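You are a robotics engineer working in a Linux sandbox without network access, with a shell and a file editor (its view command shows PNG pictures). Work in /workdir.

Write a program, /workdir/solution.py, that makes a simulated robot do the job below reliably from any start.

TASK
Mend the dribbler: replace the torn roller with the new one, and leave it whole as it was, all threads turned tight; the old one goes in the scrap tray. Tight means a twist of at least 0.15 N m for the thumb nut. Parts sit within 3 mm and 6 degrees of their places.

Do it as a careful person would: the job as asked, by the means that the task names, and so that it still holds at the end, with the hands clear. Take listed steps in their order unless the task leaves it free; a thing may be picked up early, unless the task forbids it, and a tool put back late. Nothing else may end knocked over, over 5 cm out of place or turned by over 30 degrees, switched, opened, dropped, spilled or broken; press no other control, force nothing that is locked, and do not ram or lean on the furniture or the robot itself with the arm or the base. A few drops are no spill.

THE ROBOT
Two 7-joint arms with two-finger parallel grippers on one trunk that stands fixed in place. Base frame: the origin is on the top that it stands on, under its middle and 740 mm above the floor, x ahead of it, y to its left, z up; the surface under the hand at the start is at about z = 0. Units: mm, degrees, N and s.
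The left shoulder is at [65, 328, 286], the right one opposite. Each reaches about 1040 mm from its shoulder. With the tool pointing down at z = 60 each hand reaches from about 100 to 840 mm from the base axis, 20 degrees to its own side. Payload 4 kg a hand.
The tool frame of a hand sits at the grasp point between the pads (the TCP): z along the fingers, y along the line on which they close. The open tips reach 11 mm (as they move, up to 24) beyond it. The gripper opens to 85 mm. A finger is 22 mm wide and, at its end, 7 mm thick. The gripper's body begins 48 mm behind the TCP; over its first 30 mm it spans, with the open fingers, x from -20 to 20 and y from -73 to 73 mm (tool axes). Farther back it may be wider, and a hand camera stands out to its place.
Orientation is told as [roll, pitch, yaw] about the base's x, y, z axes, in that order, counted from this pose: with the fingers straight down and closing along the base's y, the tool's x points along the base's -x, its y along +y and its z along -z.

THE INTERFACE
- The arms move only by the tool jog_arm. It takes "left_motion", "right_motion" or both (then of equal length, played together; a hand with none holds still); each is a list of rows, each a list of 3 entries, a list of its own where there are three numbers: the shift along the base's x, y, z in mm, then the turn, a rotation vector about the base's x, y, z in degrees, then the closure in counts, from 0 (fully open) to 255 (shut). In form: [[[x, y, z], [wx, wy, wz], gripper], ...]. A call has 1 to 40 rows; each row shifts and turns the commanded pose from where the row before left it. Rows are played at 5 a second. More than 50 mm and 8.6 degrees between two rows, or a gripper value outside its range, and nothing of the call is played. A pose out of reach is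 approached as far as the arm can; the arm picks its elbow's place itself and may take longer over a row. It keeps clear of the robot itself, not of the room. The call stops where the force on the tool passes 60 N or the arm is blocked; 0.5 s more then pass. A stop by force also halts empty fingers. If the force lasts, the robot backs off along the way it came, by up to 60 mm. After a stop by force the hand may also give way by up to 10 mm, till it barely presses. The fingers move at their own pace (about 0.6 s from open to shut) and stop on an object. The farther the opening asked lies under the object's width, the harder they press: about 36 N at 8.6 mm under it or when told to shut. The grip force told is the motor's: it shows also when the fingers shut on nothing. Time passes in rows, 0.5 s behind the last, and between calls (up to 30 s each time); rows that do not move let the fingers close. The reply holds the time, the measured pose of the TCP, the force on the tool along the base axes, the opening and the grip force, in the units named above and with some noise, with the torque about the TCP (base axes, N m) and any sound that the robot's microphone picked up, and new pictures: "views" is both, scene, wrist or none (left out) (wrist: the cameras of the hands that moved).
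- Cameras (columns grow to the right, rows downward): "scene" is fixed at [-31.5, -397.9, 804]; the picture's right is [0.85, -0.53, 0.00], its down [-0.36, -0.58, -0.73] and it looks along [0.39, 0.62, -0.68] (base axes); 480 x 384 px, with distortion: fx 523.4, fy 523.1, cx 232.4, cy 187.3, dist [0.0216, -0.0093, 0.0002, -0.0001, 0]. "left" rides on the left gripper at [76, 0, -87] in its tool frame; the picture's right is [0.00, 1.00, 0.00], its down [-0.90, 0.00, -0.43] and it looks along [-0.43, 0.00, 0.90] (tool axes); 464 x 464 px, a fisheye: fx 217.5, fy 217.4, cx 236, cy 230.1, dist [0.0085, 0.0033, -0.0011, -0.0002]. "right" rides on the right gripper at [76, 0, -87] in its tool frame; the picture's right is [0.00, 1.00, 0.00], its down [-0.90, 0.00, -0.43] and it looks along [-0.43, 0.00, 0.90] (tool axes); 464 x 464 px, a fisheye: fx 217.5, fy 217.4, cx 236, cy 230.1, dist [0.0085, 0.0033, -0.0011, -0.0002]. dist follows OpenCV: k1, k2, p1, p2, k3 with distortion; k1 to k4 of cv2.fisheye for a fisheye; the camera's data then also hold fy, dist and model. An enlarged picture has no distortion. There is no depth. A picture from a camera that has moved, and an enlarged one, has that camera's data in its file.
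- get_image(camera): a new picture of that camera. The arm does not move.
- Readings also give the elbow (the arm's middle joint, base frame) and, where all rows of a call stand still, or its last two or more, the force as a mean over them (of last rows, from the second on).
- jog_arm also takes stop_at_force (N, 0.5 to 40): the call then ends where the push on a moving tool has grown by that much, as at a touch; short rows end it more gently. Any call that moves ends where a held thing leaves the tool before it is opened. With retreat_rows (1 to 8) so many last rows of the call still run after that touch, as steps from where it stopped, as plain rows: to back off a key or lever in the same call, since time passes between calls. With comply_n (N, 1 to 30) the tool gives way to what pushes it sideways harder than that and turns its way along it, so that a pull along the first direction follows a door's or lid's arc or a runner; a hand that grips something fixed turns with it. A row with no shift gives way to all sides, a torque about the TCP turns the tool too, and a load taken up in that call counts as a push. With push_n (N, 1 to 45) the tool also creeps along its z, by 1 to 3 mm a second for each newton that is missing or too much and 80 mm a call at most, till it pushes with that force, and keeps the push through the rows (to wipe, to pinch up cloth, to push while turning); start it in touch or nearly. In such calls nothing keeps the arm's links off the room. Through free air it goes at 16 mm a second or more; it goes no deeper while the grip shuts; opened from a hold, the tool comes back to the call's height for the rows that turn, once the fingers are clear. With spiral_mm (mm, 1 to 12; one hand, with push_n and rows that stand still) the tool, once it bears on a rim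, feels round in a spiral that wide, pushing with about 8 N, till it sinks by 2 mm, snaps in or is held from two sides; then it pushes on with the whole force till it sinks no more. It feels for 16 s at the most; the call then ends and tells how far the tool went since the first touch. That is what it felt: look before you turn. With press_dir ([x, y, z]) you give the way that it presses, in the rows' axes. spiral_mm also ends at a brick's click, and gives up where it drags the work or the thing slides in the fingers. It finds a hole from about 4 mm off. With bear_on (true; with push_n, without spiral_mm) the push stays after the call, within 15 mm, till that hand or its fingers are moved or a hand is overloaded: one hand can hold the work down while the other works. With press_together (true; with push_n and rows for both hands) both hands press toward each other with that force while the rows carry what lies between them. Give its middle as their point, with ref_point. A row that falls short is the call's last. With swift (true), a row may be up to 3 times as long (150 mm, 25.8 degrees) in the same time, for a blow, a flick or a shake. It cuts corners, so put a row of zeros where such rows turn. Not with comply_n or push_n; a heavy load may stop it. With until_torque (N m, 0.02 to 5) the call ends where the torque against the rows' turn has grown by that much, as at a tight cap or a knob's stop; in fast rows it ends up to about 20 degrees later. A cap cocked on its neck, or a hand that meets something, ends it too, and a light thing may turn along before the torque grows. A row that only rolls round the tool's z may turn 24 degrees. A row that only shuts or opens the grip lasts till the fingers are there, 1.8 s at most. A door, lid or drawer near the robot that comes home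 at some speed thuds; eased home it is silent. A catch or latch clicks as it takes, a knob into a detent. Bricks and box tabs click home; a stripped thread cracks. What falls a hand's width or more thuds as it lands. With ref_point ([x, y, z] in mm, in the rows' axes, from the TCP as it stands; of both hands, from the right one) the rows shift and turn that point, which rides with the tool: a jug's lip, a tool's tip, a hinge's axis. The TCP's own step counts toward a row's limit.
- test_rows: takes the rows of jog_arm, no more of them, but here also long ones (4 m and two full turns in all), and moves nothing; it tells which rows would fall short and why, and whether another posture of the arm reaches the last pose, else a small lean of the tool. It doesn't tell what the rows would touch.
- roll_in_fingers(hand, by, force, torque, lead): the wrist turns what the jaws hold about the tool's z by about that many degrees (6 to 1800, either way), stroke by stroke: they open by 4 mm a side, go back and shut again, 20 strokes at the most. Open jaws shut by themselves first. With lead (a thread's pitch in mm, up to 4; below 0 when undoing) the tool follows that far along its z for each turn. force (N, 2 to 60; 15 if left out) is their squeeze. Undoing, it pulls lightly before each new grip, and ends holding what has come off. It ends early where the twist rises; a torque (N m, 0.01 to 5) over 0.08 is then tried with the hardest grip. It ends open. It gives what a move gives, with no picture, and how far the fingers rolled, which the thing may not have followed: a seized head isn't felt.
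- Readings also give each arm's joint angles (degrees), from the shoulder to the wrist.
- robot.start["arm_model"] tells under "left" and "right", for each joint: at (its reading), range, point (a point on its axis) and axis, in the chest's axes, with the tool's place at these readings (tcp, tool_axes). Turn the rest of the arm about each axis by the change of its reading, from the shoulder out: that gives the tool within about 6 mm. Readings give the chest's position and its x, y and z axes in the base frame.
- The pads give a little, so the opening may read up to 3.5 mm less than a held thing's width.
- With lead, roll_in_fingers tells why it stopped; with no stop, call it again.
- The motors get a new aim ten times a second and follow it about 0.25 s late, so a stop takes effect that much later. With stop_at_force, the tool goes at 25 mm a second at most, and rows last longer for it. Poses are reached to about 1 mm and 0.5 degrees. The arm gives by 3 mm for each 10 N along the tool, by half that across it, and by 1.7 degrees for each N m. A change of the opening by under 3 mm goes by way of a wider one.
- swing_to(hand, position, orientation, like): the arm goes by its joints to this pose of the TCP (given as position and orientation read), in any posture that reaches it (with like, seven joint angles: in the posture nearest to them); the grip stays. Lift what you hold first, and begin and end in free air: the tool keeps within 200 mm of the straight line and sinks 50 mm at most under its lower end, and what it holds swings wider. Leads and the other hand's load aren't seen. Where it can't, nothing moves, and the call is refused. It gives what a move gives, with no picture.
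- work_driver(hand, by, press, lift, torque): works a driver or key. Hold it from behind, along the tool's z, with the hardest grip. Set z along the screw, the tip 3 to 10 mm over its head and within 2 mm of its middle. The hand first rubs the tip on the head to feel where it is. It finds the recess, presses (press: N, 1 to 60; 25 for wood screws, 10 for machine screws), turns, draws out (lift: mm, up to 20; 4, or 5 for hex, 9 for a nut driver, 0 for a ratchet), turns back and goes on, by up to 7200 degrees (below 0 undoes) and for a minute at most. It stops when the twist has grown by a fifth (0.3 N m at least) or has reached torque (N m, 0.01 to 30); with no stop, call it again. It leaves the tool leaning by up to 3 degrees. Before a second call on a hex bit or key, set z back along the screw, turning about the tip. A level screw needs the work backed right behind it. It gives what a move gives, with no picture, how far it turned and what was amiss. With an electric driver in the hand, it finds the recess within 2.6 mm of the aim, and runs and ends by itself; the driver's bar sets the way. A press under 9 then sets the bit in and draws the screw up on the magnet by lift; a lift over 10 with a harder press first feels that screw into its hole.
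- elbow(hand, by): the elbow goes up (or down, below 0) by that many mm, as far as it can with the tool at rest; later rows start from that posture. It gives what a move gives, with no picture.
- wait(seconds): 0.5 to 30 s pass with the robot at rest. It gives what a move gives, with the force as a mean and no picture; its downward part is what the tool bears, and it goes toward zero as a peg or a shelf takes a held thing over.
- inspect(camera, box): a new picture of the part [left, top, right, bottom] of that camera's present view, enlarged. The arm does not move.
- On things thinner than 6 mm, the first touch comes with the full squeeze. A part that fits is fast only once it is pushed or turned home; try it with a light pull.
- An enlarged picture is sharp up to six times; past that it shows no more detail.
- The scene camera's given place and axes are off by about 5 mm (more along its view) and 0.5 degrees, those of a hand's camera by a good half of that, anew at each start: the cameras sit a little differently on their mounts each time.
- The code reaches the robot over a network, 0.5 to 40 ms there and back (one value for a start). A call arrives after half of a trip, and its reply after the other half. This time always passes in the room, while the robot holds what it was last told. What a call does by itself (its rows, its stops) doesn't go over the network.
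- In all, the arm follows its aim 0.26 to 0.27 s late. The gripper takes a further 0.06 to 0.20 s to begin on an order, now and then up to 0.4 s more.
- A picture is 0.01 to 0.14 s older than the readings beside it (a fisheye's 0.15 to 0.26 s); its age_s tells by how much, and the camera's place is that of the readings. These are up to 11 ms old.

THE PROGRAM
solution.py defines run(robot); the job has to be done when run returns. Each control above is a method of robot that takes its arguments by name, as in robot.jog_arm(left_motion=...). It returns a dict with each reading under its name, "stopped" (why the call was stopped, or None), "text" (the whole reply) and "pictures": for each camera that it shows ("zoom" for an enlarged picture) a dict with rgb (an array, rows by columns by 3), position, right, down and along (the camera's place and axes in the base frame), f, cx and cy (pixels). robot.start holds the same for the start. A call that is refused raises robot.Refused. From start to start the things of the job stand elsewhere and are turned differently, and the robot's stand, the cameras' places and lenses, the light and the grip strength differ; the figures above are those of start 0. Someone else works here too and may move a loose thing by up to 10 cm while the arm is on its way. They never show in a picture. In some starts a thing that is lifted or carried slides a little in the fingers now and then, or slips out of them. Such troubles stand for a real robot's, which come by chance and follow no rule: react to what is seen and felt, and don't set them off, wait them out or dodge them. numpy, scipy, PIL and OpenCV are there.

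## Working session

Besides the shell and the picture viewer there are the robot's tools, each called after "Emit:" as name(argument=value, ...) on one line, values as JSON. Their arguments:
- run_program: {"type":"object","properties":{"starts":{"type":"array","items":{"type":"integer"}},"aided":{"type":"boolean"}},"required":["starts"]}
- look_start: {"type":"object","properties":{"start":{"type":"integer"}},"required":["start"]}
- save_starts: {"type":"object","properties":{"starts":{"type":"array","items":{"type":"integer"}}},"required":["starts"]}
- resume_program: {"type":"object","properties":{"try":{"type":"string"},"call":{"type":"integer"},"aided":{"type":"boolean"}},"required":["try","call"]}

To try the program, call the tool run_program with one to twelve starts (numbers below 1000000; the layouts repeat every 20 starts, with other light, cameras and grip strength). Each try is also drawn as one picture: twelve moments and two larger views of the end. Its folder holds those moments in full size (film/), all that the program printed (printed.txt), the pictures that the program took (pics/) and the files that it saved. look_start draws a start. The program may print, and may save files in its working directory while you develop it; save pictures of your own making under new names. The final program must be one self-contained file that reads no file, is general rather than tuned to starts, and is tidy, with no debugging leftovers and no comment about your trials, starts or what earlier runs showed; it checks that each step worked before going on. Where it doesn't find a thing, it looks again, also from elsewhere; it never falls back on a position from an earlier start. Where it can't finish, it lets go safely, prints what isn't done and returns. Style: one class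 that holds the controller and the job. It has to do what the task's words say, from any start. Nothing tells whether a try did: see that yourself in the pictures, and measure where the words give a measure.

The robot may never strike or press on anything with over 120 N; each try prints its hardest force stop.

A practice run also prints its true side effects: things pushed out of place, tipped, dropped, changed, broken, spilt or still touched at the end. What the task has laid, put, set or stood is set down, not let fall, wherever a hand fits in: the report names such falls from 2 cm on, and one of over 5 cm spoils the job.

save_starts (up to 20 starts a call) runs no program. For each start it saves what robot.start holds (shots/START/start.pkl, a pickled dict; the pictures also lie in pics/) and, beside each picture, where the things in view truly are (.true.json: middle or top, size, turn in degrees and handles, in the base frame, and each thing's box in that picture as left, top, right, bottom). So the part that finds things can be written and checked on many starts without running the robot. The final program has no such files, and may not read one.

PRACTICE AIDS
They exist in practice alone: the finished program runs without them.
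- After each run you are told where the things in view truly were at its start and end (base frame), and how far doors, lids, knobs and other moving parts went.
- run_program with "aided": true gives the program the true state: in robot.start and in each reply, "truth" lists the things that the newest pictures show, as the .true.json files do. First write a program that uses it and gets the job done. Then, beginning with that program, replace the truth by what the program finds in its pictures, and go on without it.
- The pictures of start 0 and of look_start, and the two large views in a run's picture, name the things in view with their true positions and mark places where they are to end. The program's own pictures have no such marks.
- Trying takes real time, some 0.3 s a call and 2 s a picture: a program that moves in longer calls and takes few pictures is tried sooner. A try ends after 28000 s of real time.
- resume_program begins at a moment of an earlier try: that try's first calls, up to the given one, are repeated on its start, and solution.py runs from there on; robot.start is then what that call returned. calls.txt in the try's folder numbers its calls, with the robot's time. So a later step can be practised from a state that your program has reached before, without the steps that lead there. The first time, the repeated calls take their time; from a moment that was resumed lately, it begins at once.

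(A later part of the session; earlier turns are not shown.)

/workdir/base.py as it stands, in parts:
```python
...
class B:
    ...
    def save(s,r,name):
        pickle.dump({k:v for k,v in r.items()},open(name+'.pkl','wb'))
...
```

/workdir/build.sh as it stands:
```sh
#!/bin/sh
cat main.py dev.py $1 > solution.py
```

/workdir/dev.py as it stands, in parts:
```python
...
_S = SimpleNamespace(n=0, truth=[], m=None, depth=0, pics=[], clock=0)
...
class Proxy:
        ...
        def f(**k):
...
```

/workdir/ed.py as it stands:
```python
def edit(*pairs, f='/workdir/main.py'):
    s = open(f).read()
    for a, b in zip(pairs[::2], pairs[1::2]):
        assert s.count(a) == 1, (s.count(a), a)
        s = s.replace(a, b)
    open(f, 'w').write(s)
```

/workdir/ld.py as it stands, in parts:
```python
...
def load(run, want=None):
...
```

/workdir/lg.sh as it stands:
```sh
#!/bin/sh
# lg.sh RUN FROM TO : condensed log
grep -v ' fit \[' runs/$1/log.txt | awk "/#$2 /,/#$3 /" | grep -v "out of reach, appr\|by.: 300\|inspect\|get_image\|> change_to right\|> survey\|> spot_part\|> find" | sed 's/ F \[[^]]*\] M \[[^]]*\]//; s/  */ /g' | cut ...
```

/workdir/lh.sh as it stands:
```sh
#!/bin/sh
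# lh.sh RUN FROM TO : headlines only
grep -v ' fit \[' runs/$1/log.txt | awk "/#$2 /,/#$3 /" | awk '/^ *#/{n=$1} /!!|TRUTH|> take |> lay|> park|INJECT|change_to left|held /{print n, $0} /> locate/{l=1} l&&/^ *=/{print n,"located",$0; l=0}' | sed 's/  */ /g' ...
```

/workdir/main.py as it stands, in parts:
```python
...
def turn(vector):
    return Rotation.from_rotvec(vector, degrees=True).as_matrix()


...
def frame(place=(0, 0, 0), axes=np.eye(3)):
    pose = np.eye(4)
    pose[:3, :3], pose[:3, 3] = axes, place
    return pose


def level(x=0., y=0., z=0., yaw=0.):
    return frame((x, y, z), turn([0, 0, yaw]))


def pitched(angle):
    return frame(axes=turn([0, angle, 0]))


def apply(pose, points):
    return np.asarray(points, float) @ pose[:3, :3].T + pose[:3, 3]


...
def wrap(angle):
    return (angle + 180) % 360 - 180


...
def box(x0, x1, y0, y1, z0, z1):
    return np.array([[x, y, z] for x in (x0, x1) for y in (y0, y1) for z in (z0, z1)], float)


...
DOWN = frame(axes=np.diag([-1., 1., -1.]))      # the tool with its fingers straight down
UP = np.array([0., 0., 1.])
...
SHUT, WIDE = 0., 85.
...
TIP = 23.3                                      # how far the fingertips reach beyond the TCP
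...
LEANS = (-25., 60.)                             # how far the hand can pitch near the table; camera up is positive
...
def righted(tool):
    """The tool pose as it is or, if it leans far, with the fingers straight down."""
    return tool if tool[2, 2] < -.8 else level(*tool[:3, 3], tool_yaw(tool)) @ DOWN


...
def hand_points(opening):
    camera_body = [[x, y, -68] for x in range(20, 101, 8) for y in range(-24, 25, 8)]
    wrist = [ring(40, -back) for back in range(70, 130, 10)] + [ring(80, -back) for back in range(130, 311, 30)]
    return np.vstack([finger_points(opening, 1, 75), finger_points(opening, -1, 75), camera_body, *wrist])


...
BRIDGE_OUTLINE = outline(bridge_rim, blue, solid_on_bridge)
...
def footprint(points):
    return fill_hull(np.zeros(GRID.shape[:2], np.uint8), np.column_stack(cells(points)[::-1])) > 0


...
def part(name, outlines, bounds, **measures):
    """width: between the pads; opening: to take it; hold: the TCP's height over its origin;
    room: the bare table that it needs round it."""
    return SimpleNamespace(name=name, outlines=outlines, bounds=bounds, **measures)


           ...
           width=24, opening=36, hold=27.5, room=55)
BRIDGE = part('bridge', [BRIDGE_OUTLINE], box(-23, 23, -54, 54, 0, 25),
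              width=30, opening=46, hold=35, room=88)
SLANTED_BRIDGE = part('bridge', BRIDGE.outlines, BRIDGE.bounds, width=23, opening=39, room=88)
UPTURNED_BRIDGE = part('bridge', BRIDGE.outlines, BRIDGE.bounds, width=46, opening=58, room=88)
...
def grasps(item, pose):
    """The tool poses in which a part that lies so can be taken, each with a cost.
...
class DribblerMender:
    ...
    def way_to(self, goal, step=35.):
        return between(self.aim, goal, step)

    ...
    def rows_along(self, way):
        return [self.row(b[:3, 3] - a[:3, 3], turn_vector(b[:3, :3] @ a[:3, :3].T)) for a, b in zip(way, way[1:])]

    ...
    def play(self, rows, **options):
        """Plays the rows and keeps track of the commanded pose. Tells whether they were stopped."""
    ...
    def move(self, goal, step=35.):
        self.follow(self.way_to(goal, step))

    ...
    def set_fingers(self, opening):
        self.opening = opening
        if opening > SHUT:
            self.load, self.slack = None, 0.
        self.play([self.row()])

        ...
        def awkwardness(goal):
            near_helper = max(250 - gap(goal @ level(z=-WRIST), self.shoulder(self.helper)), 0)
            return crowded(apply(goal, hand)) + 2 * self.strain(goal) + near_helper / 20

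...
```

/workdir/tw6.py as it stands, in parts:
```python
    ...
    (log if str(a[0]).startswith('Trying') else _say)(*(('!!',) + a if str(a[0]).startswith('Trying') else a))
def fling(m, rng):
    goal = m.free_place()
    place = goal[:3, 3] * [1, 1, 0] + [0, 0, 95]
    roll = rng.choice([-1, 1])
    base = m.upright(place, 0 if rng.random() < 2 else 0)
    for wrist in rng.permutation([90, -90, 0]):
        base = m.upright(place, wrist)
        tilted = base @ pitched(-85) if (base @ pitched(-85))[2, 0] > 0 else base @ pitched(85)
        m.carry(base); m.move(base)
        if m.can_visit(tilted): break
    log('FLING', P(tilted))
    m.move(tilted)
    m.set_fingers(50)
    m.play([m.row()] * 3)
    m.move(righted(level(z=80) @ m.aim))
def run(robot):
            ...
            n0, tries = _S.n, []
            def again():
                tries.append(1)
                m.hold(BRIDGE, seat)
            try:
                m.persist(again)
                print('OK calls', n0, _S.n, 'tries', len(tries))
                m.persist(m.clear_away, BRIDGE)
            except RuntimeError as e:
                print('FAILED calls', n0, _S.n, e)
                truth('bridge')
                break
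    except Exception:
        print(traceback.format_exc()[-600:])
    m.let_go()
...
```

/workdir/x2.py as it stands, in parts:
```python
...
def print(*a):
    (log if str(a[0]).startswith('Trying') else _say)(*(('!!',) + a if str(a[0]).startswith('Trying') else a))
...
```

Emit:
run_program(starts=[0,1], aided=true)

```text
start 0: the program ran to its end; ended at 659 s after 403 calls; force stops 0; side effects: none; picture: runs/029_start0/film.png
truly, at the start (base frame, mm): new roller middle [471.0, 82.0, 9.0], turned 40.0 degrees; bearing bridge middle [360.0, 100.0, 58.0], turned -90.0 degrees; thumb nut middle [372.0, 146.0, 62.0], turned -90.0 degrees; thumb nut middle [372.0, 54.0, 62.0], turned -90.0 degrees; torn roller middle [349.0, 100.0, 40.0], turned -90.0 degrees; scrap top [445.0, -135.0, 4.0], turned -90.0 degrees; roller rest middle [300.0, -90.0, 6.0], turned -90.0 degrees; scrap tray middle [445.0, -135.0, 15.0], turned -90.0 degrees; leaflet middle [612.0, 301.0, 133.0], turned -91.0 degrees
truly, at the end (base frame, mm): new roller middle [471.0, 82.0, 9.0], turned 40.0 degrees; bearing bridge middle [211.0, 30.0, 13.0], turned 53.0 degrees; thumb nut middle [250.0, 129.0, 7.0], turned -78.0 degrees; thumb nut middle [460.0, 0.0, 7.0], turned -83.0 degrees; torn roller middle [349.0, 100.0, 40.0], turned -90.0 degrees; scrap top [445.0, -135.0, 4.0], turned -90.0 degrees; roller rest middle [300.0, -90.0, 6.0], turned -90.0 degrees; scrap tray middle [445.0, -135.0, 15.0], turned -90.0 degrees
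[218 t=416] OK calls 171 218 tries 1
[250 t=459] (harness the bridge slipped out of the fingers )
[289 t=509] OK calls 250 289 tries 2
[324 t=553] (harness the bridge slipped out of the fingers )
[345 t=589] OK calls 324 345 tries 1
[374 t=620] (harness the bridge slipped out of the fingers )
[393 t=647] OK calls 374 393 tries 1

start 1: the program ran to its end; ended at 470 s after 274 calls; force stops 0; side effects: none; picture: runs/029_start1/film.png
truly, at the start (base frame, mm): new roller middle [228.0, 89.0, 9.0], turned 142.0 degrees; bearing bridge middle [360.0, 100.0, 58.0], turned -90.0 degrees; thumb nut middle [372.0, 146.0, 62.0], turned -90.0 degrees; thumb nut middle [372.0, 54.0, 62.0], turned -90.0 degrees; torn roller middle [349.0, 100.0, 40.0], turned -90.0 degrees; scrap top [445.0, -135.0, 4.0], turned -90.0 degrees; leaflet middle [560.0, 250.0, 133.0], turned -98.0 degrees; scrap tray middle [445.0, -135.0, 15.0], turned -90.0 degrees; roller rest middle [183.0, -25.0, 6.0], turned -99.0 degrees
truly, at the end (base frame, mm): new roller middle [228.0, 89.0, 9.0], turned 142.0 degrees; bearing bridge middle [292.0, -125.0, 13.0], turned -2.0 degrees; thumb nut middle [251.0, 160.0, 7.0], turned -80.0 degrees; thumb nut middle [341.0, -40.0, 7.0], turned -84.0 degrees; torn roller middle [349.0, 100.0, 40.0], turned -90.0 degrees; scrap top [445.0, -135.0, 4.0], turned -90.0 degrees; scrap tray middle [445.0, -135.0, 15.0], turned -90.0 degrees; roller rest middle [183.0, -25.0, 6.0], turned -99.0 degrees
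[190 t=364] OK calls 172 190 tries 1
[256 t=454] bridge [ 291.68 -130.61   25.  ] [ 0.22 -0.07 88.25] [-0.03 -1.   -0.  ]
[258 t=457] [ 290.87 -156.09   42.27] [290.9, -155.4, 41.5] [0.41, -0.04, 0.24] [([292.0, -129.0, 14.0], -2.0, 172)]
[260 t=459] [ 290.77 -159.27   40.68] [290.6, -158.7, 39.9] [0.12, -0.07, -0.03] [([292.0, -125.0, 13.0], -2.0, 180)]
[262 t=460] [ 290.67 -162.13   38.55] [291.0, -161.2, 37.8] [-0.03, -0.03, -0.13] [([292.0, -125.0, 13.0], -2.0, 180)]
[264 t=461] [ 290.59 -164.57   35.96] [290.9, -163.8, 35.4] [0.06, 0.17, -0.31] [([292.0, -125.0, 13.0], -2.0, 180)]
[266 t=463] [ 290.52 -166.53   32.99] [291.8, -166.5, 31.5] [-0.28, 0.12, -0.1] [([292.0, -125.0, 13.0], -2.0, 180)]
[268 t=464] [ 290.46 -167.94   29.72] [291.1, -167.3, 29.0] [0.07, 0.14, -0.29] [([292.0, -125.0, 13.0], -2.0, 180)]
[270 t=465] [ 290.42 -168.77   26.26] [290.8, -168.0, 25.3] [0.17, -0.17, 0.2] [([292.0, -125.0, 13.0], -2.0, 180)]
[272 t=467] [([292.0, -125.0, 13.0], -2.0, 180)]
[272 t=467] ution.py", line 1704, in again
    m.hold(BRIDGE, seat)
    ~~~~~~^^^^^^^^^^^^^^
  File "solution.py", line 1174, in hold
    self.park()
    ~~~~~~~~~^^
  File "solution.py", line 1627, in g
    r = f(self, *a, **k)
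  File "solution.py", line 1256, in park
    return self.lay(goal)
           ~~~~~~~~^^^^^^
  File "solution.py", line 1627, in g
    r = f(self, *a, **k)
  File "solution.py", line 1227, in lay
    self.tip_on_edge(level(z=25 - pose[2, 3]) @ pose)
    ~~~~~~~~~~~~~~~~^^^^^^^^^^^^^^^^^^^^^^^^^^^^^^^^^
  File "solution.py", line 1733, in tip_on_edge
    raise Done
<run_path>.Done
```

```bash
cd /workdir && ls runs/029_start1/pics | tail -20; python3 - <<'EOF'
from PIL import Image
import glob
fs=sorted([f for f in glob.glob('runs/029_start1/pics/*.png')], key=lambda f:int(f.split('/')[-1].split('_')[0]))[-8:]
ims=[Image.open(f).convert('RGB').resize((400,400)) for f in fs]
o=Image.new('RGB',(1600,800))
for k,i in enumerate(ims): o.paste(i,(k%4*400,k//4*400))
o.save('m.png')
EOF
```

```text
281_zoom.json
281_zoom.png
288_zoom.json
288_zoom.png
297_zoom.json
297_zoom.png
299_zoom.json
299_zoom.png
301_zoom.json
301_zoom.png
303_zoom.json
303_zoom.png
305_zoom.json
305_zoom.png
307_zoom.json
307_zoom.png
309_zoom.json
309_zoom.png
311_zoom.json
311_zoom.png
```

View /workdir/m.png

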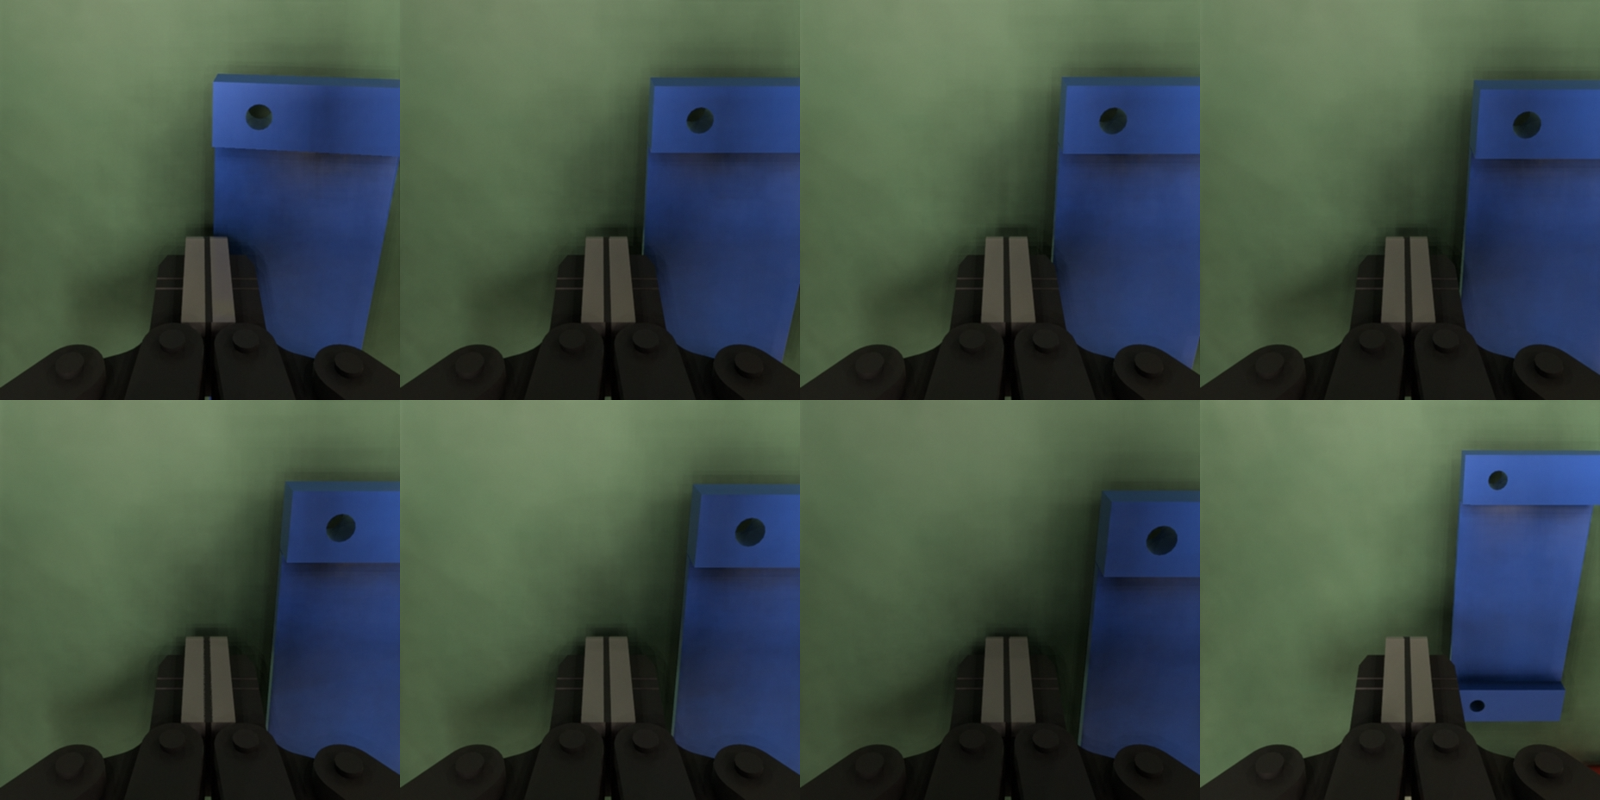

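```bash
cd /workdir && cat > e23.py <<'EOF'
from ed import edit
edit(
'''width=46, opening=58, room=88)''', '''width=16, opening=28, room=120)''',
'''def tipped(bridge, angle):
    """The pose of a bridge on its back, tipped over its block's edge. At 51 degrees it rests on its deck's edge."""
    return bridge @ level(10.5, 0, 25) @ pitched(-angle) @ level(-10.5, 0, -25)


''', '',
'''    """The part with the measures by which it is taken: a bridge that lies badly is taken across its length."""
''', '''    """The part with the measures by which it is taken; for the bridge they depend on how it lies."""
''',
'''def bridge_grasps(item, pose):
    if item is BRIDGE and pose[2, 2] < abs(pose[2, 0]):
        beside = pose @ level(z=21.5) @ pitched(90 * np.sign(pose[2, 0]))
        return [(rise, beside @ level(z=21 + rise, yaw=yaw) @ DOWN) for rise in (0, 2, 4) for yaw in (0, 180)]
    if item is BRIDGE:
        return [(0, pose @ level(z=item.hold, yaw=yaw) @ DOWN) for yaw in (0, 180)]
    if item is SLANTED_BRIDGE:
        poses = [(0, pose @ level(-1.5, 0, 11 + abs(lean) / 5, yaw) @ pitched(lean) @ level(z=TIP) @ DOWN)
                 for lean in (12, -12, 22, -22, 32, -32) for yaw in (90, -90)]
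    else:
        poses = [(abs(shift) / 5, pose @ level(0, shift, 7, yaw) @ pitched(lean) @ level(z=-14))
                 for shift in (0, 20, -20) for lean in (0, 15, -15, 30, -30) for yaw in (90, -90)]
    return [(cost + 60 * (1 + grasp[2, 2]), grasp) for cost, grasp in poses]
''',
'''def bridge_grasps(item, pose):
    """The bridge is taken by its block: from the side if it stands on its edge. On its back it is taken by a foot."""
    if item is UPTURNED_BRIDGE:
        return [(0, pose @ level(0, foot, 4.5 - TIP, yaw)) for foot in (46, -46) for yaw in (0, 180)]
    if item is SLANTED_BRIDGE:
        poses = [pose @ level(-1.5, 0, 11 + abs(lean) / 5, yaw) @ pitched(lean) @ level(z=TIP) @ DOWN
                 for lean in (12, -12, 22, -22, 32, -32) for yaw in (90, -90)]
        return [(60 * (1 + grasp[2, 2]), grasp) for grasp in poses]
    if pose[2, 2] < abs(pose[2, 0]):
        beside = pose @ level(z=21.5) @ pitched(90 * np.sign(pose[2, 0]))
        return [(rise, beside @ level(z=21 + rise, yaw=yaw) @ DOWN) for rise in (0, 2, 4) for yaw in (0, 180)]
    return [(0, pose @ level(z=item.hold, yaw=yaw) @ DOWN) for yaw in (0, 180)]
''',
'''        """The tool pose that lays the load down at the origin, as nearly level as the hand can lean."""
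        tool = pitched(180 * (self.load is UPTURNED_BRIDGE)) @ inv(self.held)
''',
'''        """The tool pose that lays the load down at the origin, as nearly upright as the hand can lean."""
        tool = inv(self.held)
''',
'''        if item is UPTURNED_BRIDGE:
            goals = [(cost + min(awkwardness(grasp) for _, grasp in grasps(BRIDGE, tipped(goal @ self.held, 51))[:2]),
                      goal) for cost, goal in goals]
''',
'''        if item is UPTURNED_BRIDGE:                 # it comes to stand on its edge, and must be taken again
            goals = [(cost + min(awkwardness(grasp) for _, grasp in grasps(BRIDGE, goal @ self.held)[:2]), goal)
                     for cost, goal in goals]
''',
'''        pose = self.aim @ self.held
        self.clutter[footprint(apply(pose, item.bounds))] = 32
        self.set_fingers(item.opening)
        self.move(self.aim @ level(z=-45), 15)
        if item is UPTURNED_BRIDGE:
            self.tip_on_edge(level(z=25 - pose[2, 3]) @ pose)

    def tip_on_edge(self, bridge):
        """Presses down a long edge of the bridge that lies on its back, so that its block can be reached."""
        offset = bridge[:3, 0] * 7.5 + TIP * UP
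        way = [frame(apply(tipped(bridge, angle), [18, 0, 6]) + offset, righted(self.aim)[:3, :3])
               for angle in range(0, 46, 3)]
        self.move(level(z=20) @ way[0], 15)
        self.set_fingers(SHUT)
        self.play(self.rows_along(self.way_to(way[0], 4) + way[1:]), stop_at_force=8)
        self.move(level(z=60) @ self.aim, 15)
''',
'''        self.clutter[footprint(apply(self.aim @ self.held, item.bounds))] = 32
        self.set_fingers(item.opening)
        self.move(self.aim @ level(z=-45), 15)
''',
'''            self.held[1, 3] = 0
''', '''            self.held[1, 3] = (inv(grasp) @ pose)[1, 3]
''',
)
EOF
python3 e23.py && python3 - <<'EOF'
from main import *
np.set_printoptions(precision=2,suppress=True)
pose=level(300,0,25,30)@DOWN
for c,g in grasps(UPTURNED_BRIDGE,pose):
    held=inv(g)@pose
    tool=inv(held)
    lean = wrap(np.degrees(np.arctan2(tool[2, 0], -tool[2, 2])) - 90) + 90
    tool = frame(axes=turn((np.clip(lean, *LEANS) - lean) * tool[:3, 1])) @ tool
    body = np.vstack([hand_points(16), apply(held, BRIDGE.bounds)])
    print(g[:3,3], g[2,2], lean, tool[:3,2], (tool@held)[2,:3], apply(tool,hand_points(16))[:,2].min(), apply(tool@held,BRIDGE.bounds)[:,2].min(), apply(tool@held,np.vstack([box(-23,23,-54,54,0,9),box(-13,10,-15,15,9,25)]))[:,2].min())
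EOF
```

```text
[277.    39.84  43.8 ] -1.0 180.0 [-0.87  0.   -0.5 ] [ 0.87 -0.   -0.5 ] -11.776279441628827 -32.41858428704209 -24.41858428704209
[277.    39.84  43.8 ] -1.0 180.0 [ 0.87 -0.   -0.5 ] [-0.87  0.   -0.5 ] -11.776279441628876 -32.418584287042094 -24.418584287042094
[323.   -39.84  43.8 ] -1.0 180.0 [-0.87  0.   -0.5 ] [ 0.87 -0.   -0.5 ] -11.776279441628827 -32.41858428704209 -24.41858428704209
[323.   -39.84  43.8 ] -1.0 180.0 [ 0.87 -0.   -0.5 ] [-0.87  0.   -0.5 ] -11.776279441628876 -32.418584287042094 -24.418584287042094
```

```bash
cd /workdir && cat > e24.py <<'EOF'
from ed import edit
edit(
'''width=16, opening=28, room=120)''', '''width=16, opening=28, room=88)''',
'''BRIDGE = part('bridge', [BRIDGE_OUTLINE], box(-23, 23, -54, 54, 0, 25),
''', '''BRIDGE = part('bridge', [BRIDGE_OUTLINE], np.vstack([box(-23, 23, -54, 54, 0, 9), box(-13, 10, -15, 15, 9, 25)]),
''')
edit('''            except RuntimeError as e:
                print('FAILED calls', n0, _S.n, e)''', '''            except (RuntimeError, TooLong) as e:
                print('FAILED calls', n0, _S.n, e)''',
'''                tries.append(1)
''', '''                tries.append(1)
                if _S.n - n0 > 250: raise TooLong
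''', '''def fling(m, rng):''', '''class TooLong(Exception): pass
def fling(m, rng):''', f='tw6.py')
EOF
python3 e24.py; ./build.sh tw6.py
```

```text
(no output)
```

Emit:
run_program(starts=[0,1,2,4], aided=true)

```text
start 0: the program ran to its end; ended at 919 s after 587 calls; force stops 0; side effects: none; picture: runs/030_start0/film.png
truly, at the start (base frame, mm): new roller middle [471.0, 82.0, 9.0], turned 40.0 degrees; bearing bridge middle [360.0, 100.0, 58.0], turned -90.0 degrees; thumb nut middle [372.0, 146.0, 62.0], turned -90.0 degrees; thumb nut middle [372.0, 54.0, 62.0], turned -90.0 degrees; torn roller middle [349.0, 100.0, 40.0], turned -90.0 degrees; scrap top [445.0, -135.0, 4.0], turned -90.0 degrees; roller rest middle [300.0, -90.0, 6.0], turned -90.0 degrees; scrap tray middle [445.0, -135.0, 15.0], turned -90.0 degrees; leaflet middle [612.0, 301.0, 133.0], turned -91.0 degrees
truly, at the end (base frame, mm): new roller middle [471.0, 82.0, 9.0], turned 40.0 degrees; bearing bridge middle [200.0, 41.0, 13.0], turned 69.0 degrees; thumb nut middle [250.0, 130.0, 7.0], turned -79.0 degrees; thumb nut middle [460.0, 0.0, 7.0], turned -84.0 degrees; torn roller middle [349.0, 100.0, 40.0], turned -90.0 degrees; scrap top [445.0, -135.0, 4.0], turned -90.0 degrees; roller rest middle [300.0, -90.0, 6.0], turned -90.0 degrees; scrap tray middle [445.0, -135.0, 15.0], turned -90.0 degrees
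[248 t=467] OK calls 171 248 tries 1
[395 t=670] OK calls 299 395 tries 2
[495 t=802] OK calls 430 495 tries 2
[577 t=908] OK calls 530 577 tries 1

start 1: the program ran to its end; ended at 1179 s after 763 calls; force stops 0; side effects: none; picture: runs/030_start1/film.png
truly, at the start (base frame, mm): new roller middle [228.0, 89.0, 9.0], turned 142.0 degrees; bearing bridge middle [360.0, 100.0, 58.0], turned -90.0 degrees; thumb nut middle [372.0, 146.0, 62.0], turned -90.0 degrees; thumb nut middle [372.0, 54.0, 62.0], turned -90.0 degrees; torn roller middle [349.0, 100.0, 40.0], turned -90.0 degrees; scrap top [445.0, -135.0, 4.0], turned -90.0 degrees; leaflet middle [560.0, 250.0, 133.0], turned -98.0 degrees; scrap tray middle [445.0, -135.0, 15.0], turned -90.0 degrees; roller rest middle [183.0, -25.0, 6.0], turned -99.0 degrees
truly, at the end (base frame, mm): new roller middle [228.0, 89.0, 9.0], turned 142.0 degrees; bearing bridge middle [301.0, -148.0, 16.0], turned 174.0 degrees; thumb nut middle [251.0, 160.0, 7.0], turned -81.0 degrees; thumb nut middle [341.0, -39.0, 7.0], turned -83.0 degrees; torn roller middle [349.0, 100.0, 40.0], turned -90.0 degrees; scrap top [445.0, -135.0, 4.0], turned -90.0 degrees; scrap tray middle [445.0, -135.0, 15.0], turned -90.0 degrees; roller rest middle [183.0, -25.0, 6.0], turned -99.0 degrees
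[245 t=440] OK calls 172 245 tries 1
[352 t=597] OK calls 280 352 tries 1
[464 t=764] OK calls 387 464 tries 1
[761 t=1177] FAILED calls 499 761

start 2: the program ran to its end; ended at 922 s after 596 calls; force stops 0; side effects: none; picture: runs/030_start2/film.png
truly, at the start (base frame, mm): new roller middle [382.0, 10.0, 9.0], turned 153.0 degrees; bearing bridge middle [325.0, -99.0, 58.0], turned -45.0 degrees; thumb nut middle [301.0, -58.0, 62.0], turned -45.0 degrees; thumb nut middle [366.0, -123.0, 62.0], turned -45.0 degrees; torn roller middle [318.0, -107.0, 40.0], turned -45.0 degrees; scrap top [552.0, -205.0, 4.0], turned -45.0 degrees; leaflet middle [424.0, 151.0, 133.0], turned -51.0 degrees; roller rest middle [417.0, -276.0, 6.0], turned -45.0 degrees; scrap tray middle [552.0, -205.0, 15.0], turned -45.0 degrees
truly, at the end (base frame, mm): new roller middle [382.0, 10.0, 9.0], turned 153.0 degrees; bearing bridge middle [430.0, -420.0, 13.0], turned -34.0 degrees; thumb nut middle [180.0, -60.0, 7.0], turned -175.0 degrees; thumb nut middle [431.0, -81.0, 7.0], turned -160.0 degrees; torn roller middle [318.0, -107.0, 40.0], turned -45.0 degrees; scrap top [552.0, -205.0, 4.0], turned -45.0 degrees; roller rest middle [417.0, -276.0, 6.0], turned -45.0 degrees; scrap tray middle [552.0, -205.0, 15.0], turned -45.0 degrees; leaflet middle [424.0, 151.0, 133.0], turned -51.0 degrees
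[307 t=537] OK calls 176 307 tries 2
[419 t=684] OK calls 345 419 tries 1
[530 t=835] OK calls 454 530 tries 1
[586 t=910] OK calls 565 586 tries 1

start 4: the program ran to its end; ended at 759 s after 554 calls; force stops 0; side effects: none; picture: runs/030_start4/film.png
truly, at the start (base frame, mm): new roller middle [244.0, 30.0, 9.0], turned -95.0 degrees; bearing bridge middle [360.0, 100.0, 58.0], turned -90.0 degrees; thumb nut middle [372.0, 146.0, 62.0], turned -90.0 degrees; thumb nut middle [372.0, 54.0, 62.0], turned -90.0 degrees; torn roller middle [349.0, 100.0, 40.0], turned -90.0 degrees; scrap top [445.0, -135.0, 4.0], turned -90.0 degrees; scrap tray middle [445.0, -135.0, 15.0], turned -90.0 degrees; leaflet middle [552.0, 204.0, 133.0], turned -98.0 degrees; roller rest middle [300.0, -90.0, 6.0], turned -90.0 degrees
truly, at the end (base frame, mm): new roller middle [248.0, 29.0, 9.0], turned -96.0 degrees; bearing bridge middle [158.0, 126.0, 18.0], turned -138.0 degrees; thumb nut middle [370.0, 230.0, 7.0], turned -84.0 degrees; thumb nut middle [251.0, 138.0, 7.0], turned -90.0 degrees; torn roller middle [349.0, 100.0, 40.0], turned -90.0 degrees; scrap top [445.0, -135.0, 4.0], turned -90.0 degrees; roller rest middle [300.0, -90.0, 6.0], turned -90.0 degrees; leaflet middle [566.0, 204.0, 133.0], turned -96.0 degrees
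[196 t=372] OK calls 178 196 tries 1
[260 t=463] OK calls 241 260 tries 1
[551 t=756] FAILED calls 301 551 the step failed every time
```

```bash
cd /workdir && for a in "030_start0 171 577" "030_start1 499 761" "030_start2 176 307" "030_start4 290 551"; do echo == $a; ./lh.sh $a 150 | grep -v "> park\|> lay" | head -48; done
```

```text
== 030_start0 171 577
#182 located = [160.6 -2.66 25.92] [ 0.24 -0.76 164.92]
#182 TRUTH bearing bridge [160.0, -3.0, 13.0] 75.0 180
#187 > take bridge [160.6 -2.66 25.92] [ 0.24 -0.76 164.92] [172.83 41.77 44.52] [ 0.24 -0.76 164.92]
#211 located = [191.33 19.5 25.6 ] [ -0.49 -59.24 -14.42]
#211 TRUTH bearing bridge [201.0, 17.0, 18.0] 75.0 120
#216 > take bridge [191.33 19.5 25.6 ] [ -0.49 -59.24 -14.42] [219.58 12.05 32.65] [ 0.29 -30.76 165.01]
#239 located = [221.73 28.33 1.62] [ -0.02 0.06 165.74]
#239 TRUTH bearing bridge [221.0, 28.0, 13.0] 76.0 0
#245 > take bridge [221.73 28.33 1.62] [ -0.02 0.06 165.74] [221.69 28.33 36.62] [ 0.02 -0.06 -14.26]
#248 !! OK calls 171 248 tries 1
#267 located = [208.55 30.84 1.5 ] [ -0.02 0.61 165.78]
#267 TRUTH bearing bridge [210.0, 31.0, 13.0] 76.0 0
#272 !! Trying again: the bridge has moved.
#283 located = [155.32 79.96 1.33] [ -0.58 -0.83 165.18]
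#283 TRUTH bearing bridge [155.0, 80.0, 13.0] 76.0 0
#288 > take bridge [155.32 79.96 1.33] [ -0.58 -0.83 165.18] [167.01 76.47 38.33] [ -0.67 -30.83 165.51]
#309 located = [253.93 31.18 25.54] [ 0.11 -59.18 162.16]
#309 TRUTH bearing bridge [244.0, 34.0, 18.0] -108.0 120
#314 > take bridge [253.93 31.18 25.54] [ 0.11 -59.18 162.16] [226.1 40.09 32.55] [ -0.07 -30.82 -17.71]
#317 !! Trying again: the bridge slipped out of the fingers.
#318 #318 556 4r [225.3, 39.9, 67.9] [-0.1, -30.7, -17.6] F [-0.9, -0.4, -0.2] M [0.03, -0.04, 0.01] w 0.1 j7 26.7 ez 596 stopped in row 2 (right hand
#330 located = [261.33 31.26 25.71] [ 0.26 -59.4 161.19]
#330 TRUTH bearing bridge [252.0, 35.0, 18.0] -108.0 120
#336 > take bridge [261.33 31.26 25.71] [ 0.26 -59.4 161.19] [233.66 40.57 32.84] [ 0.16 30.6 161.5 ]
#360 located = [221.23 27.9 25.82] [ -0.22 -59.28 162.79]
#360 TRUTH bearing bridge [211.0, 31.0, 18.0] -107.0 120
#365 > take bridge [221.23 27.9 25.82] [ -0.22 -59.28 162.79] [193.35 36.62 32.89] [ 0.13 -30.72 -17.47]
#387 located = [190.67 42.33 1.34] [ 0.42 0.09 -17.79]
#387 TRUTH bearing bridge [191.0, 42.0, 13.0] -108.0 0
#392 > take bridge [190.67 42.33 1.34] [ 0.42 0.09 -17.79] [190.64 42.07 36.34] [ -0.42 -0.09 162.21]
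#395 !! OK calls 299 395 tries 2
#414 located = [189.21 42.24 1.33] [ -0.02 -0.71 -17.85]
#414 TRUTH bearing bridge [190.0, 42.0, 13.0] -108.0 0
#419 > take bridge [189.21 42.24 1.33] [ -0.02 -0.71 -17.85] [177.69 45.96 38.36] [ -0.02 -30.71 -17.84]
#440 located = [235.91 20.16 25.9 ] [ -0.39 -59.21 159.29]
#440 TRUTH bearing bridge [226.0, 24.0, 18.0] -111.0 120
#445 > take bridge [235.91 20.16 25.9 ] [ -0.39 -59.21 159.29] [208.63 30.63 32.93] [ 0.23 -30.79 -21.16]
#448 !! Trying again: the fingers did not get the bridge.
#460 located = [236.04 20.6 25.67] [ 0.06 -59.42 158.87]
#460 TRUTH bearing bridge [226.0, 24.0, 18.0] -111.0 120
#465 > take bridge [236.04 20.6 25.67] [ 0.06 -59.42 158.87] [208.8 31.1 32.81] [ 0.04 30.58 158.94]
#487 located = [215.1 27.55 1.36] [ 0.21 -0.3 -21.01]
#487 TRUTH bearing bridge [215.0, 28.0, 13.0] -111.0 0
#492 > take bridge [215.1 27.55 1.36] [ 0.21 -0.3 -21.01] [214.89 27.49 36.36] [ -0.21 0.3 158.99]
#495 !! OK calls 430 495 tries 2
#514 located = [208.93 30.85 1.28] [ -0.1 -0.68 -20.78]
#514 TRUTH bearing bridge [210.0, 30.0, 13.0] -111.0 0
#519 > take bridge [208.93 30.85 1.28] [ -0.1 -0.68 -20.78] [197.65 35.2 38.32] [ -0.12 -30.68 -20.72]
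== 030_start1 499 761
#509 located = [ 295.79 -136.57 25.64] [ -0.13 0.68 -50.76]
#509 TRUTH bearing bridge [296.0, -137.0, 13.0] -141.0 180
#514 > take bridge [ 295.79 -136.57 25.64] [ -0.13 0.68 -50.76] [ 331.59 -107.62 44.33] [ 0.13 -0.68 129.24]
#536 located = [ 310.84 -151.37 25.08] [ -0.18 -49.26 -49.83]
#536 TRUTH bearing bridge [316.0, -158.0, 16.0] -140.0 130
#542 > take bridge [ 310.84 -151.37 25.08] [ -0.18 -49.26 -49.83] [ 330.13 -174.34 26.96] [ -0.16 40.74 -50.07]
#567 located = [ 302.14 -138.57 24.69] [ -0.11 -48.9 -95.76]
#567 TRUTH bearing bridge [301.0, -148.0, 16.0] 174.0 130
#582 !! Trying again: the hand did not get to [ 296. -196. 58.].
#595 located = [ 302.14 -139.21 24.8 ] [ 0.23 -49.31 -96.07]
#595 TRUTH bearing bridge [301.0, -148.0, 16.0] 174.0 130
#611 !! Trying again: the hand did not get to [ 296. -196. 59.].
#623 located = [ 302.14 -138.72 24.58] [ 0.04 -48.79 -95.87]
#623 TRUTH bearing bridge [301.0, -148.0, 16.0] 174.0 130
#638 !! Trying again: the hand did not get to [ 296. -196. 58.].
#652 located = [ 302.08 -139.32 24.74] [ 0.26 -49.33 -96.09]
#652 TRUTH bearing bridge [301.0, -148.0, 16.0] 174.0 130
#667 !! Trying again: the hand did not get to [ 296. -196. 59.].
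#679 located = [ 302.04 -138.75 24.73] [ -0.13 -48.9 -95.78]
#679 TRUTH bearing bridge [301.0, -148.0, 16.0] 174.0 130
#694 > take bridge [ 302.04 -138.75 24.73] [ -0.13 -48.9 -95.78] [ 298.97 -168.59 26.42] [ 0.11 -41.1 84.04]
#700 !! Trying again: the hand did not get to [ 297. -188. 49.].
#714 located = [ 302.31 -139.24 24.73] [ 0.16 49.38 84.34]
#714 TRUTH bearing bridge [301.0, -148.0, 16.0] 174.0 130
#728 !! Trying again: the hand did not get to [ 297. -196. 59.].
#740 located = [ 302.03 -138.57 24.73] [ -0.14 -48.74 -95.73]
#740 TRUTH bearing bridge [301.0, -148.0, 16.0] 174.0 130
#755 > take bridge [ 302.03 -138.57 24.73] [ -0.14 -48.74 -95.73] [ 298.72 -171.05 29.34] [ 0.12 -41.26 84.08]
== 030_start2 176 307
#187 located = [ 361.31 -398.28 25.84] [ 0.25 0.16 -104.66]
#187 TRUTH bearing bridge [361.0, -398.0, 13.0] 165.0 180
#192 > take bridge [ 361.31 -398.28 25.84] [ 0.25 0.16 -104.66] [ 405.72 -409.95 44.84] [-0.25 -0.16 75.34]
#216 located = [ 402.72 -457.47 25.94] [ 0.07 -0.22 -104.19]
#216 TRUTH bearing bridge [403.0, -458.0, 13.0] 166.0 180
#221 > take bridge [ 402.72 -457.47 25.94] [ 0.07 -0.22 -104.19] [ 358.11 -446.12 44.68] [-0.07 0.22 75.81]
#245 located = [ 371.69 -452.67 25.96] [ -0.03 -0.15 -104.32]
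#245 TRUTH bearing bridge [372.0, -453.0, 13.0] 166.0 180
#250 > take bridge [ 371.69 -452.67 25.96] [ -0.03 -0.15 -104.32] [ 416.28 -464. 44.74] [ 0.03 0.15 75.68]
#272 located = [ 429.64 -422.24 24.74] [ 0.36 -49.11 -104.24]
#272 TRUTH bearing bridge [428.0, -431.0, 16.0] 166.0 130
#277 > take bridge [ 429.64 -422.24 24.74] [ 0.36 -49.11 -104.24] [ 422.4 -451.36 26.54] [ -0.31 -40.89 76.25]
#288 !! Trying again: the bridge cannot be taken squarely.
#299 located = [ 399.9 -435.13 1.06] [ 0.62 -0.73 -149.17]
#299 TRUTH bearing bridge [400.0, -435.0, 13.0] 121.0 0
#304 > take bridge [ 399.9 -435.13 1.06] [ 0.62 -0.73 -149.17] [ 400.09 -434.58 36.05] [-0.62 0.73 30.83]
== 030_start4 290 551
#311 located = [171.59 117.98 25.52] [ 0.02 -0.44 167.42]
#311 TRUTH bearing bridge [171.0, 118.0, 13.0] 77.0 180
#316 > take bridge [171.59 117.98 25.52] [ 0.02 -0.44 167.42] [181.75 162.85 44.3 ] [ 0.02 -0.44 167.42]
#339 located = [139.21 130.07 25.52] [ -0.63 -58.93 166.56]
#339 TRUTH bearing bridge [128.0, 133.0, 18.0] -104.0 120
#344 > take bridge [139.21 130.07 25.52] [ -0.63 -58.93 166.56] [110.81 137.1 32.42] [ -0.38 31.07 165.82]
#348 !! Trying again: the fingers did not get the bridge.
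#360 located = [164.83 117.94 25.01] [ 0.1 -59.27 131.51]
#360 TRUTH bearing bridge [158.0, 126.0, 18.0] -138.0 120
#372 !! Trying again: the hand did not get to [122. 167. 92.].
#382 located = [165.27 117.56 25.55] [ -0.11 -59.11 131.63]
#382 TRUTH bearing bridge [158.0, 126.0, 18.0] -138.0 120
#394 !! Trying again: the hand did not get to [122. 166. 93.].
#404 located = [164.96 117.79 25.07] [ -1.57 -59.2 133.24]
#404 TRUTH bearing bridge [158.0, 126.0, 18.0] -138.0 120
#416 !! Trying again: the hand did not get to [121. 166. 92.].
#426 located = [165.16 117.68 25.47] [ -0.08 -59. 131.56]
#426 TRUTH bearing bridge [158.0, 126.0, 18.0] -138.0 120
#438 !! Trying again: the hand did not get to [122. 167. 92.].
#448 located = [164.72 117.9 25.4 ] [ -0.28 -59.26 131.88]
#448 TRUTH bearing bridge [158.0, 126.0, 18.0] -138.0 120
#460 !! Trying again: the hand did not get to [121. 166. 93.].
#470 located = [165.35 117.52 25.47] [ -0.09 58.94 -48.5 ]
#470 TRUTH bearing bridge [158.0, 126.0, 18.0] -138.0 120
#482 !! Trying again: the hand did not get to [122. 166. 92.].
#493 located = [164.68 117.76 25.37] [ -0.24 -59.24 131.84]
#493 TRUTH bearing bridge [158.0, 126.0, 18.0] -138.0 120
#505 !! Trying again: the hand did not get to [120. 168. 96.].
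#515 located = [165.28 117.8 25.38] [ 0.02 -58.99 131.51]
#515 TRUTH bearing bridge [158.0, 126.0, 18.0] -138.0 120
#527 !! Trying again: the hand did not get to [121. 168. 96.].
#539 located = [164.77 118.1 25.16] [ -0.73 -59.27 132.31]
#539 TRUTH bearing bridge [158.0, 126.0, 18.0] -138.0 120
```

```bash
cd /workdir && ./lg.sh 030_start2 191 204 220; ./lg.sh 030_start2 221 232 220;  ./lg.sh 030_start2 250 261 220; ./lg.sh 030_start0 444 449 220;  ./lg.sh 030_start4 340 349 220; grep -n "right_position\|#2[0-9][0-9] " runs/030_start4/log.txt | awk -F'[][]' '{split($2,a,","); if (a[1]>440) print}' | head
```

```text
 #191 380 2r [404.7, -409.4, 88.0] [-0.3, -0.4, 75.3] w 28.3 j7 -77.6 ez 663 
 > take bridge [ 361.31 -398.28 25.84] [ 0.25 0.16 -104.66] [ 405.72 -409.95 44.84] [-0.25 -0.16 75.34]
 #193 382 9r {'stop_at_force': 4} [405.6, -409.8, 45.0] [-0.2, -0.3, 75.3] w 28.3 j7 -74.5 ez 637 
 #194 383 1r [405.6, -409.8, 44.9] [-0.2, -0.3, 75.3] w 16.3 j7 -74.5 ez 637 
 #195 385 5r {'stop_at_force': 15} [405.3, -409.7, 69.9] [-0.3, -0.4, 75.3] w 16.3 j7 -76.0 ez 653 
 > park
 > free_place
 #196 test_rows every row is in reach
 = [ 458.66 -425.64 33.79] [-0.1 60. 75.34]
 > carry [ 458.66 -425.64 33.79] [-0.1 60. 75.34]
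 #197 392 15r [458.9, -425.7, 80.5] [-0.2, 59.9, 75.4] w 16.3 j7 -125.4 ez 456 
 #198 393 2r [458.7, -425.7, 80.5] [-0.2, 59.9, 75.4] w 16.3 j7 -125.3 ez 456 
 > lay [ 458.66 -425.64 33.79] [-0.1 60. 75.34]
 #200 394 3r [457.8, -426.3, 51.0] [-0.1, 59.9, 75.4] w 16.3 j7 -126.7 ez 433 
 #201 397 12r {'stop_at_force': 3.0} [458.4, -425.1, 34.6] [-0.2, 59.9, 75.4] w 16.3 j7 -127.4 ez 420 stopped in row 10 (right hand): the force on the tool changed by as much as was asked; the commanded pose now 
 #202 398 1r [458.4, -425.1, 34.6] [-0.2, 59.9, 75.4] w 28.1 j7 -127.4 ez 420 
 #203 399 4r [467.6, -387.6, 57.4] [-0.2, 59.9, 75.3] w 28.1 j7 -126.9 ez 433 
 > fetch bridge [325.31 -98.78 46. ] [ 0. 0. 45.06] [325.31 -98.78 46. ] [ 0. 0. 45.06]
 #204 402 9r [468.0, -387.9, 115.4] [0.1, 0.2, 75.5] w 28.1 j7 -82.3 ez 653 
 > take bridge [ 402.72 -457.47 25.94] [ 0.07 -0.22 -104.19] [ 358.11 -446.12 44.68] [-0.07 0.22 75.81]
 #222 422 9r {'stop_at_force': 4} [357.7, -446.1, 43.5] [0.0, 0.4, 75.6] w 28.5 j7 -75.8 ez 650 
 #223 422 1r [357.7, -446.1, 43.6] [-0.1, 0.4, 75.6] w 16.1 j7 -75.8 ez 650 
 #224 424 5r {'stop_at_force': 15} [358.6, -446.3, 68.9] [-0.1, 0.4, 75.6] w 16.1 j7 -76.5 ez 665 
 > park
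 > free_place
 #225 test_rows every row is in reach
 = [ 339.16 -393.95 33.77] [ 0.05 60. 75.81]
 > carry [ 339.16 -393.95 33.77] [ 0.05 60. 75.81]
 #226 432 15r [340.1, -393.8, 79.8] [0.1, 60.1, 76.0] w 16.1 j7 -143.1 ez 504 
 #227 433 2r [340.0, -393.8, 79.9] [0.1, 60.0, 76.0] w 16.1 j7 -143.0 ez 508 
 > lay [ 339.16 -393.95 33.77] [ 0.05 60. 75.81]
 #229 434 3r [338.8, -395.1, 50.9] [0.2, 60.0, 76.0] w 16.1 j7 -144.2 ez 479 
 #230 436 12r {'stop_at_force': 3.0} [339.0, -394.6, 34.0] [0.0, 60.0, 75.9] w 16.1 j7 -144.8 ez 468 stopped in row 10 (right hand): the force on the tool changed by as much as was asked; the commanded pose now 
 #231 437 1r [339.0, -394.6, 34.0] [0.0, 60.0, 75.9] w 28.0 j7 -144.8 ez 468 
 #232 439 4r [348.8, -357.0, 57.4] [0.0, 60.0, 75.9] w 28.0 j7 -143.6 ez 486 
 > take bridge [ 371.69 -452.67 25.96] [ -0.03 -0.15 -104.32] [ 416.28 -464. 44.74] [ 0.03 0.15 75.68]
 #251 462 9r {'stop_at_force': 4} [416.7, -463.6, 45.6] [0.3, 0.1, 75.5] w 28.4 j7 -101.5 ez 625 
 #252 462 1r [416.6, -463.7, 45.6] [-0.2, -0.1, 75.5] w 16.2 j7 -101.3 ez 628 
 #253 464 6r {'stop_at_force': 15} [416.4, -463.4, 71.3] [0.1, 0.1, 75.6] w 16.2 j7 -101.1 ez 640 
 > park
 > free_place
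 #254 test_rows every row is in reach
 = [ 478.89 -415.09 33.94] [ 0.46 60. 75.68]
 > carry [ 478.89 -415.09 33.94] [ 0.46 60. 75.68]
 #255 472 16r [479.0, -413.7, 82.4] [0.6, 59.9, 75.9] w 16.2 j7 -149.7 ez 504 
 #256 473 2r [478.9, -413.8, 82.5] [0.6, 59.9, 75.9] w 16.2 j7 -149.7 ez 506 
 > lay [ 478.89 -415.09 33.94] [ 0.46 60. 75.68]
 #258 474 3r [479.1, -415.2, 52.9] [0.7, 59.9, 75.9] w 16.2 j7 -151.9 ez 486 
 #259 477 12r {'stop_at_force': 3.0} [479.1, -415.0, 34.5] [0.6, 59.9, 75.9] w 16.2 j7 -152.8 ez 473 stopped in row 11 (right hand): the force on the tool changed by as much as was asked; the commanded pose now 
 #260 478 1r [479.1, -415.0, 34.5] [0.6, 59.9, 75.9] w 27.9 j7 -152.8 ez 473 
 #261 479 4r [488.7, -376.7, 57.2] [0.6, 59.8, 75.9] w 27.9 j7 -150.5 ez 478 
 #444 735 2r [188.3, 39.1, 69.2] [0.1, -30.5, -20.9] w 45.8 j7 24.8 ez 598 
 > take bridge [235.91 20.16 25.9 ] [ -0.39 -59.21 159.29] [208.63 30.63 32.93] [ 0.23 -30.79 -21.16]
 #446 737 9r {'stop_at_force': 4} [199.0, 34.1, 52.7] [0.1, -30.6, -20.9] w 45.8 j7 23.3 ez 591 stopped in row 6 (right hand): the force on the tool changed by as much as was asked; the commanded pose now l
 #447 738 1r [198.4, 35.0, 52.9] [0.1, -30.5, -20.9] w 45.8 j7 23.3 ez 592 
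 #448 739 2r [183.5, 39.8, 79.1] [0.2, -30.5, -20.9] w 45.8 j7 25.5 ez 604 
 !! Trying again: the fingers did not get the bridge.
 > fetch bridge [360.14 100.04 46. ] [ 0. 0. -0.11] [360.14 100.04 46. ] [ 0. 0. -0.11]
 #449 740 3r [183.6, 39.5, 116.5] [0.2, -30.5, -21.0] w 45.8 j7 29.9 ez 626 
 #340 test_rows every row is in reach
 = [110.81 137.1 32.42] [ -0.38 31.07 165.82] 46
 #341 578 5r [75.8, 146.4, 91.1] [-0.6, 31.0, 165.9] w 46.4 j7 -139.7 ez 574 
 #342 578 2r [91.9, 140.8, 66.9] [-0.6, 31.0, 165.9] w 46.4 j7 -140.7 ez 567 
 #343 579 2r [91.7, 140.8, 67.0] [-0.6, 31.0, 165.9] w 46.4 j7 -140.7 ez 567 
 > take bridge [139.21 130.07 25.52] [ -0.63 -58.93 166.56] [110.81 137.1 32.42] [ -0.38 31.07 165.82]
 #345 582 9r {'stop_at_force': 4} [110.8, 138.8, 33.2] [-0.6, 31.0, 165.9] w 46.4 j7 -141.9 ez 550 
 #346 583 1r [110.7, 138.8, 33.6] [-0.6, 31.0, 165.9] w 0.1 j7 -141.9 ez 551 
 #347 584 1r [110.6, 138.8, 33.6] [-0.6, 31.0, 165.9] w 46.1 j7 -141.9 ez 551 
 #348 585 2r [94.9, 141.6, 59.8] [-0.5, 31.1, 165.9] w 46.1 j7 -140.6 ez 563 
 !! Trying again: the fingers did not get the bridge.
 > fetch bridge [360.07 99.98 46. ] [ 0. 0. -0.02] [360.07 99.98 46. ] [ 0. 0. -0.02]
 #349 586 4r [96.4, 141.9, 115.8] [-0.4, 31.1, 165.9] w 46.1 j7 -136.4 ez 591 
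```

```bash
cd /workdir && python3 - <<'EOF'
import pickle
p=pickle.load(open('runs/030_start4/pics.pkl','rb'))
last={}
for n,c,s in p:
    for t in s['truth']:
        if t['name'] in('leaflet','new roller'):
            v=(t.get('centre'),t.get('yaw'))
            if last.get(t['name'],(0,0))[1]!=v: print(n,t['name'],v,'prev seen',last.get(t['name'],(0,0))[0])
            last[t['name']]=(n,v)
EOF
```

```text
1 new roller ([244.0, 30.0, 9.0], -95.0) prev seen 0
1 leaflet ([552.0, 204.0, 133.0], -98.0) prev seen 0
243 new roller ([248.0, 29.0, 9.0], -96.0) prev seen 229
303 leaflet ([566.0, 204.0, 133.0], -96.0) prev seen 284
```

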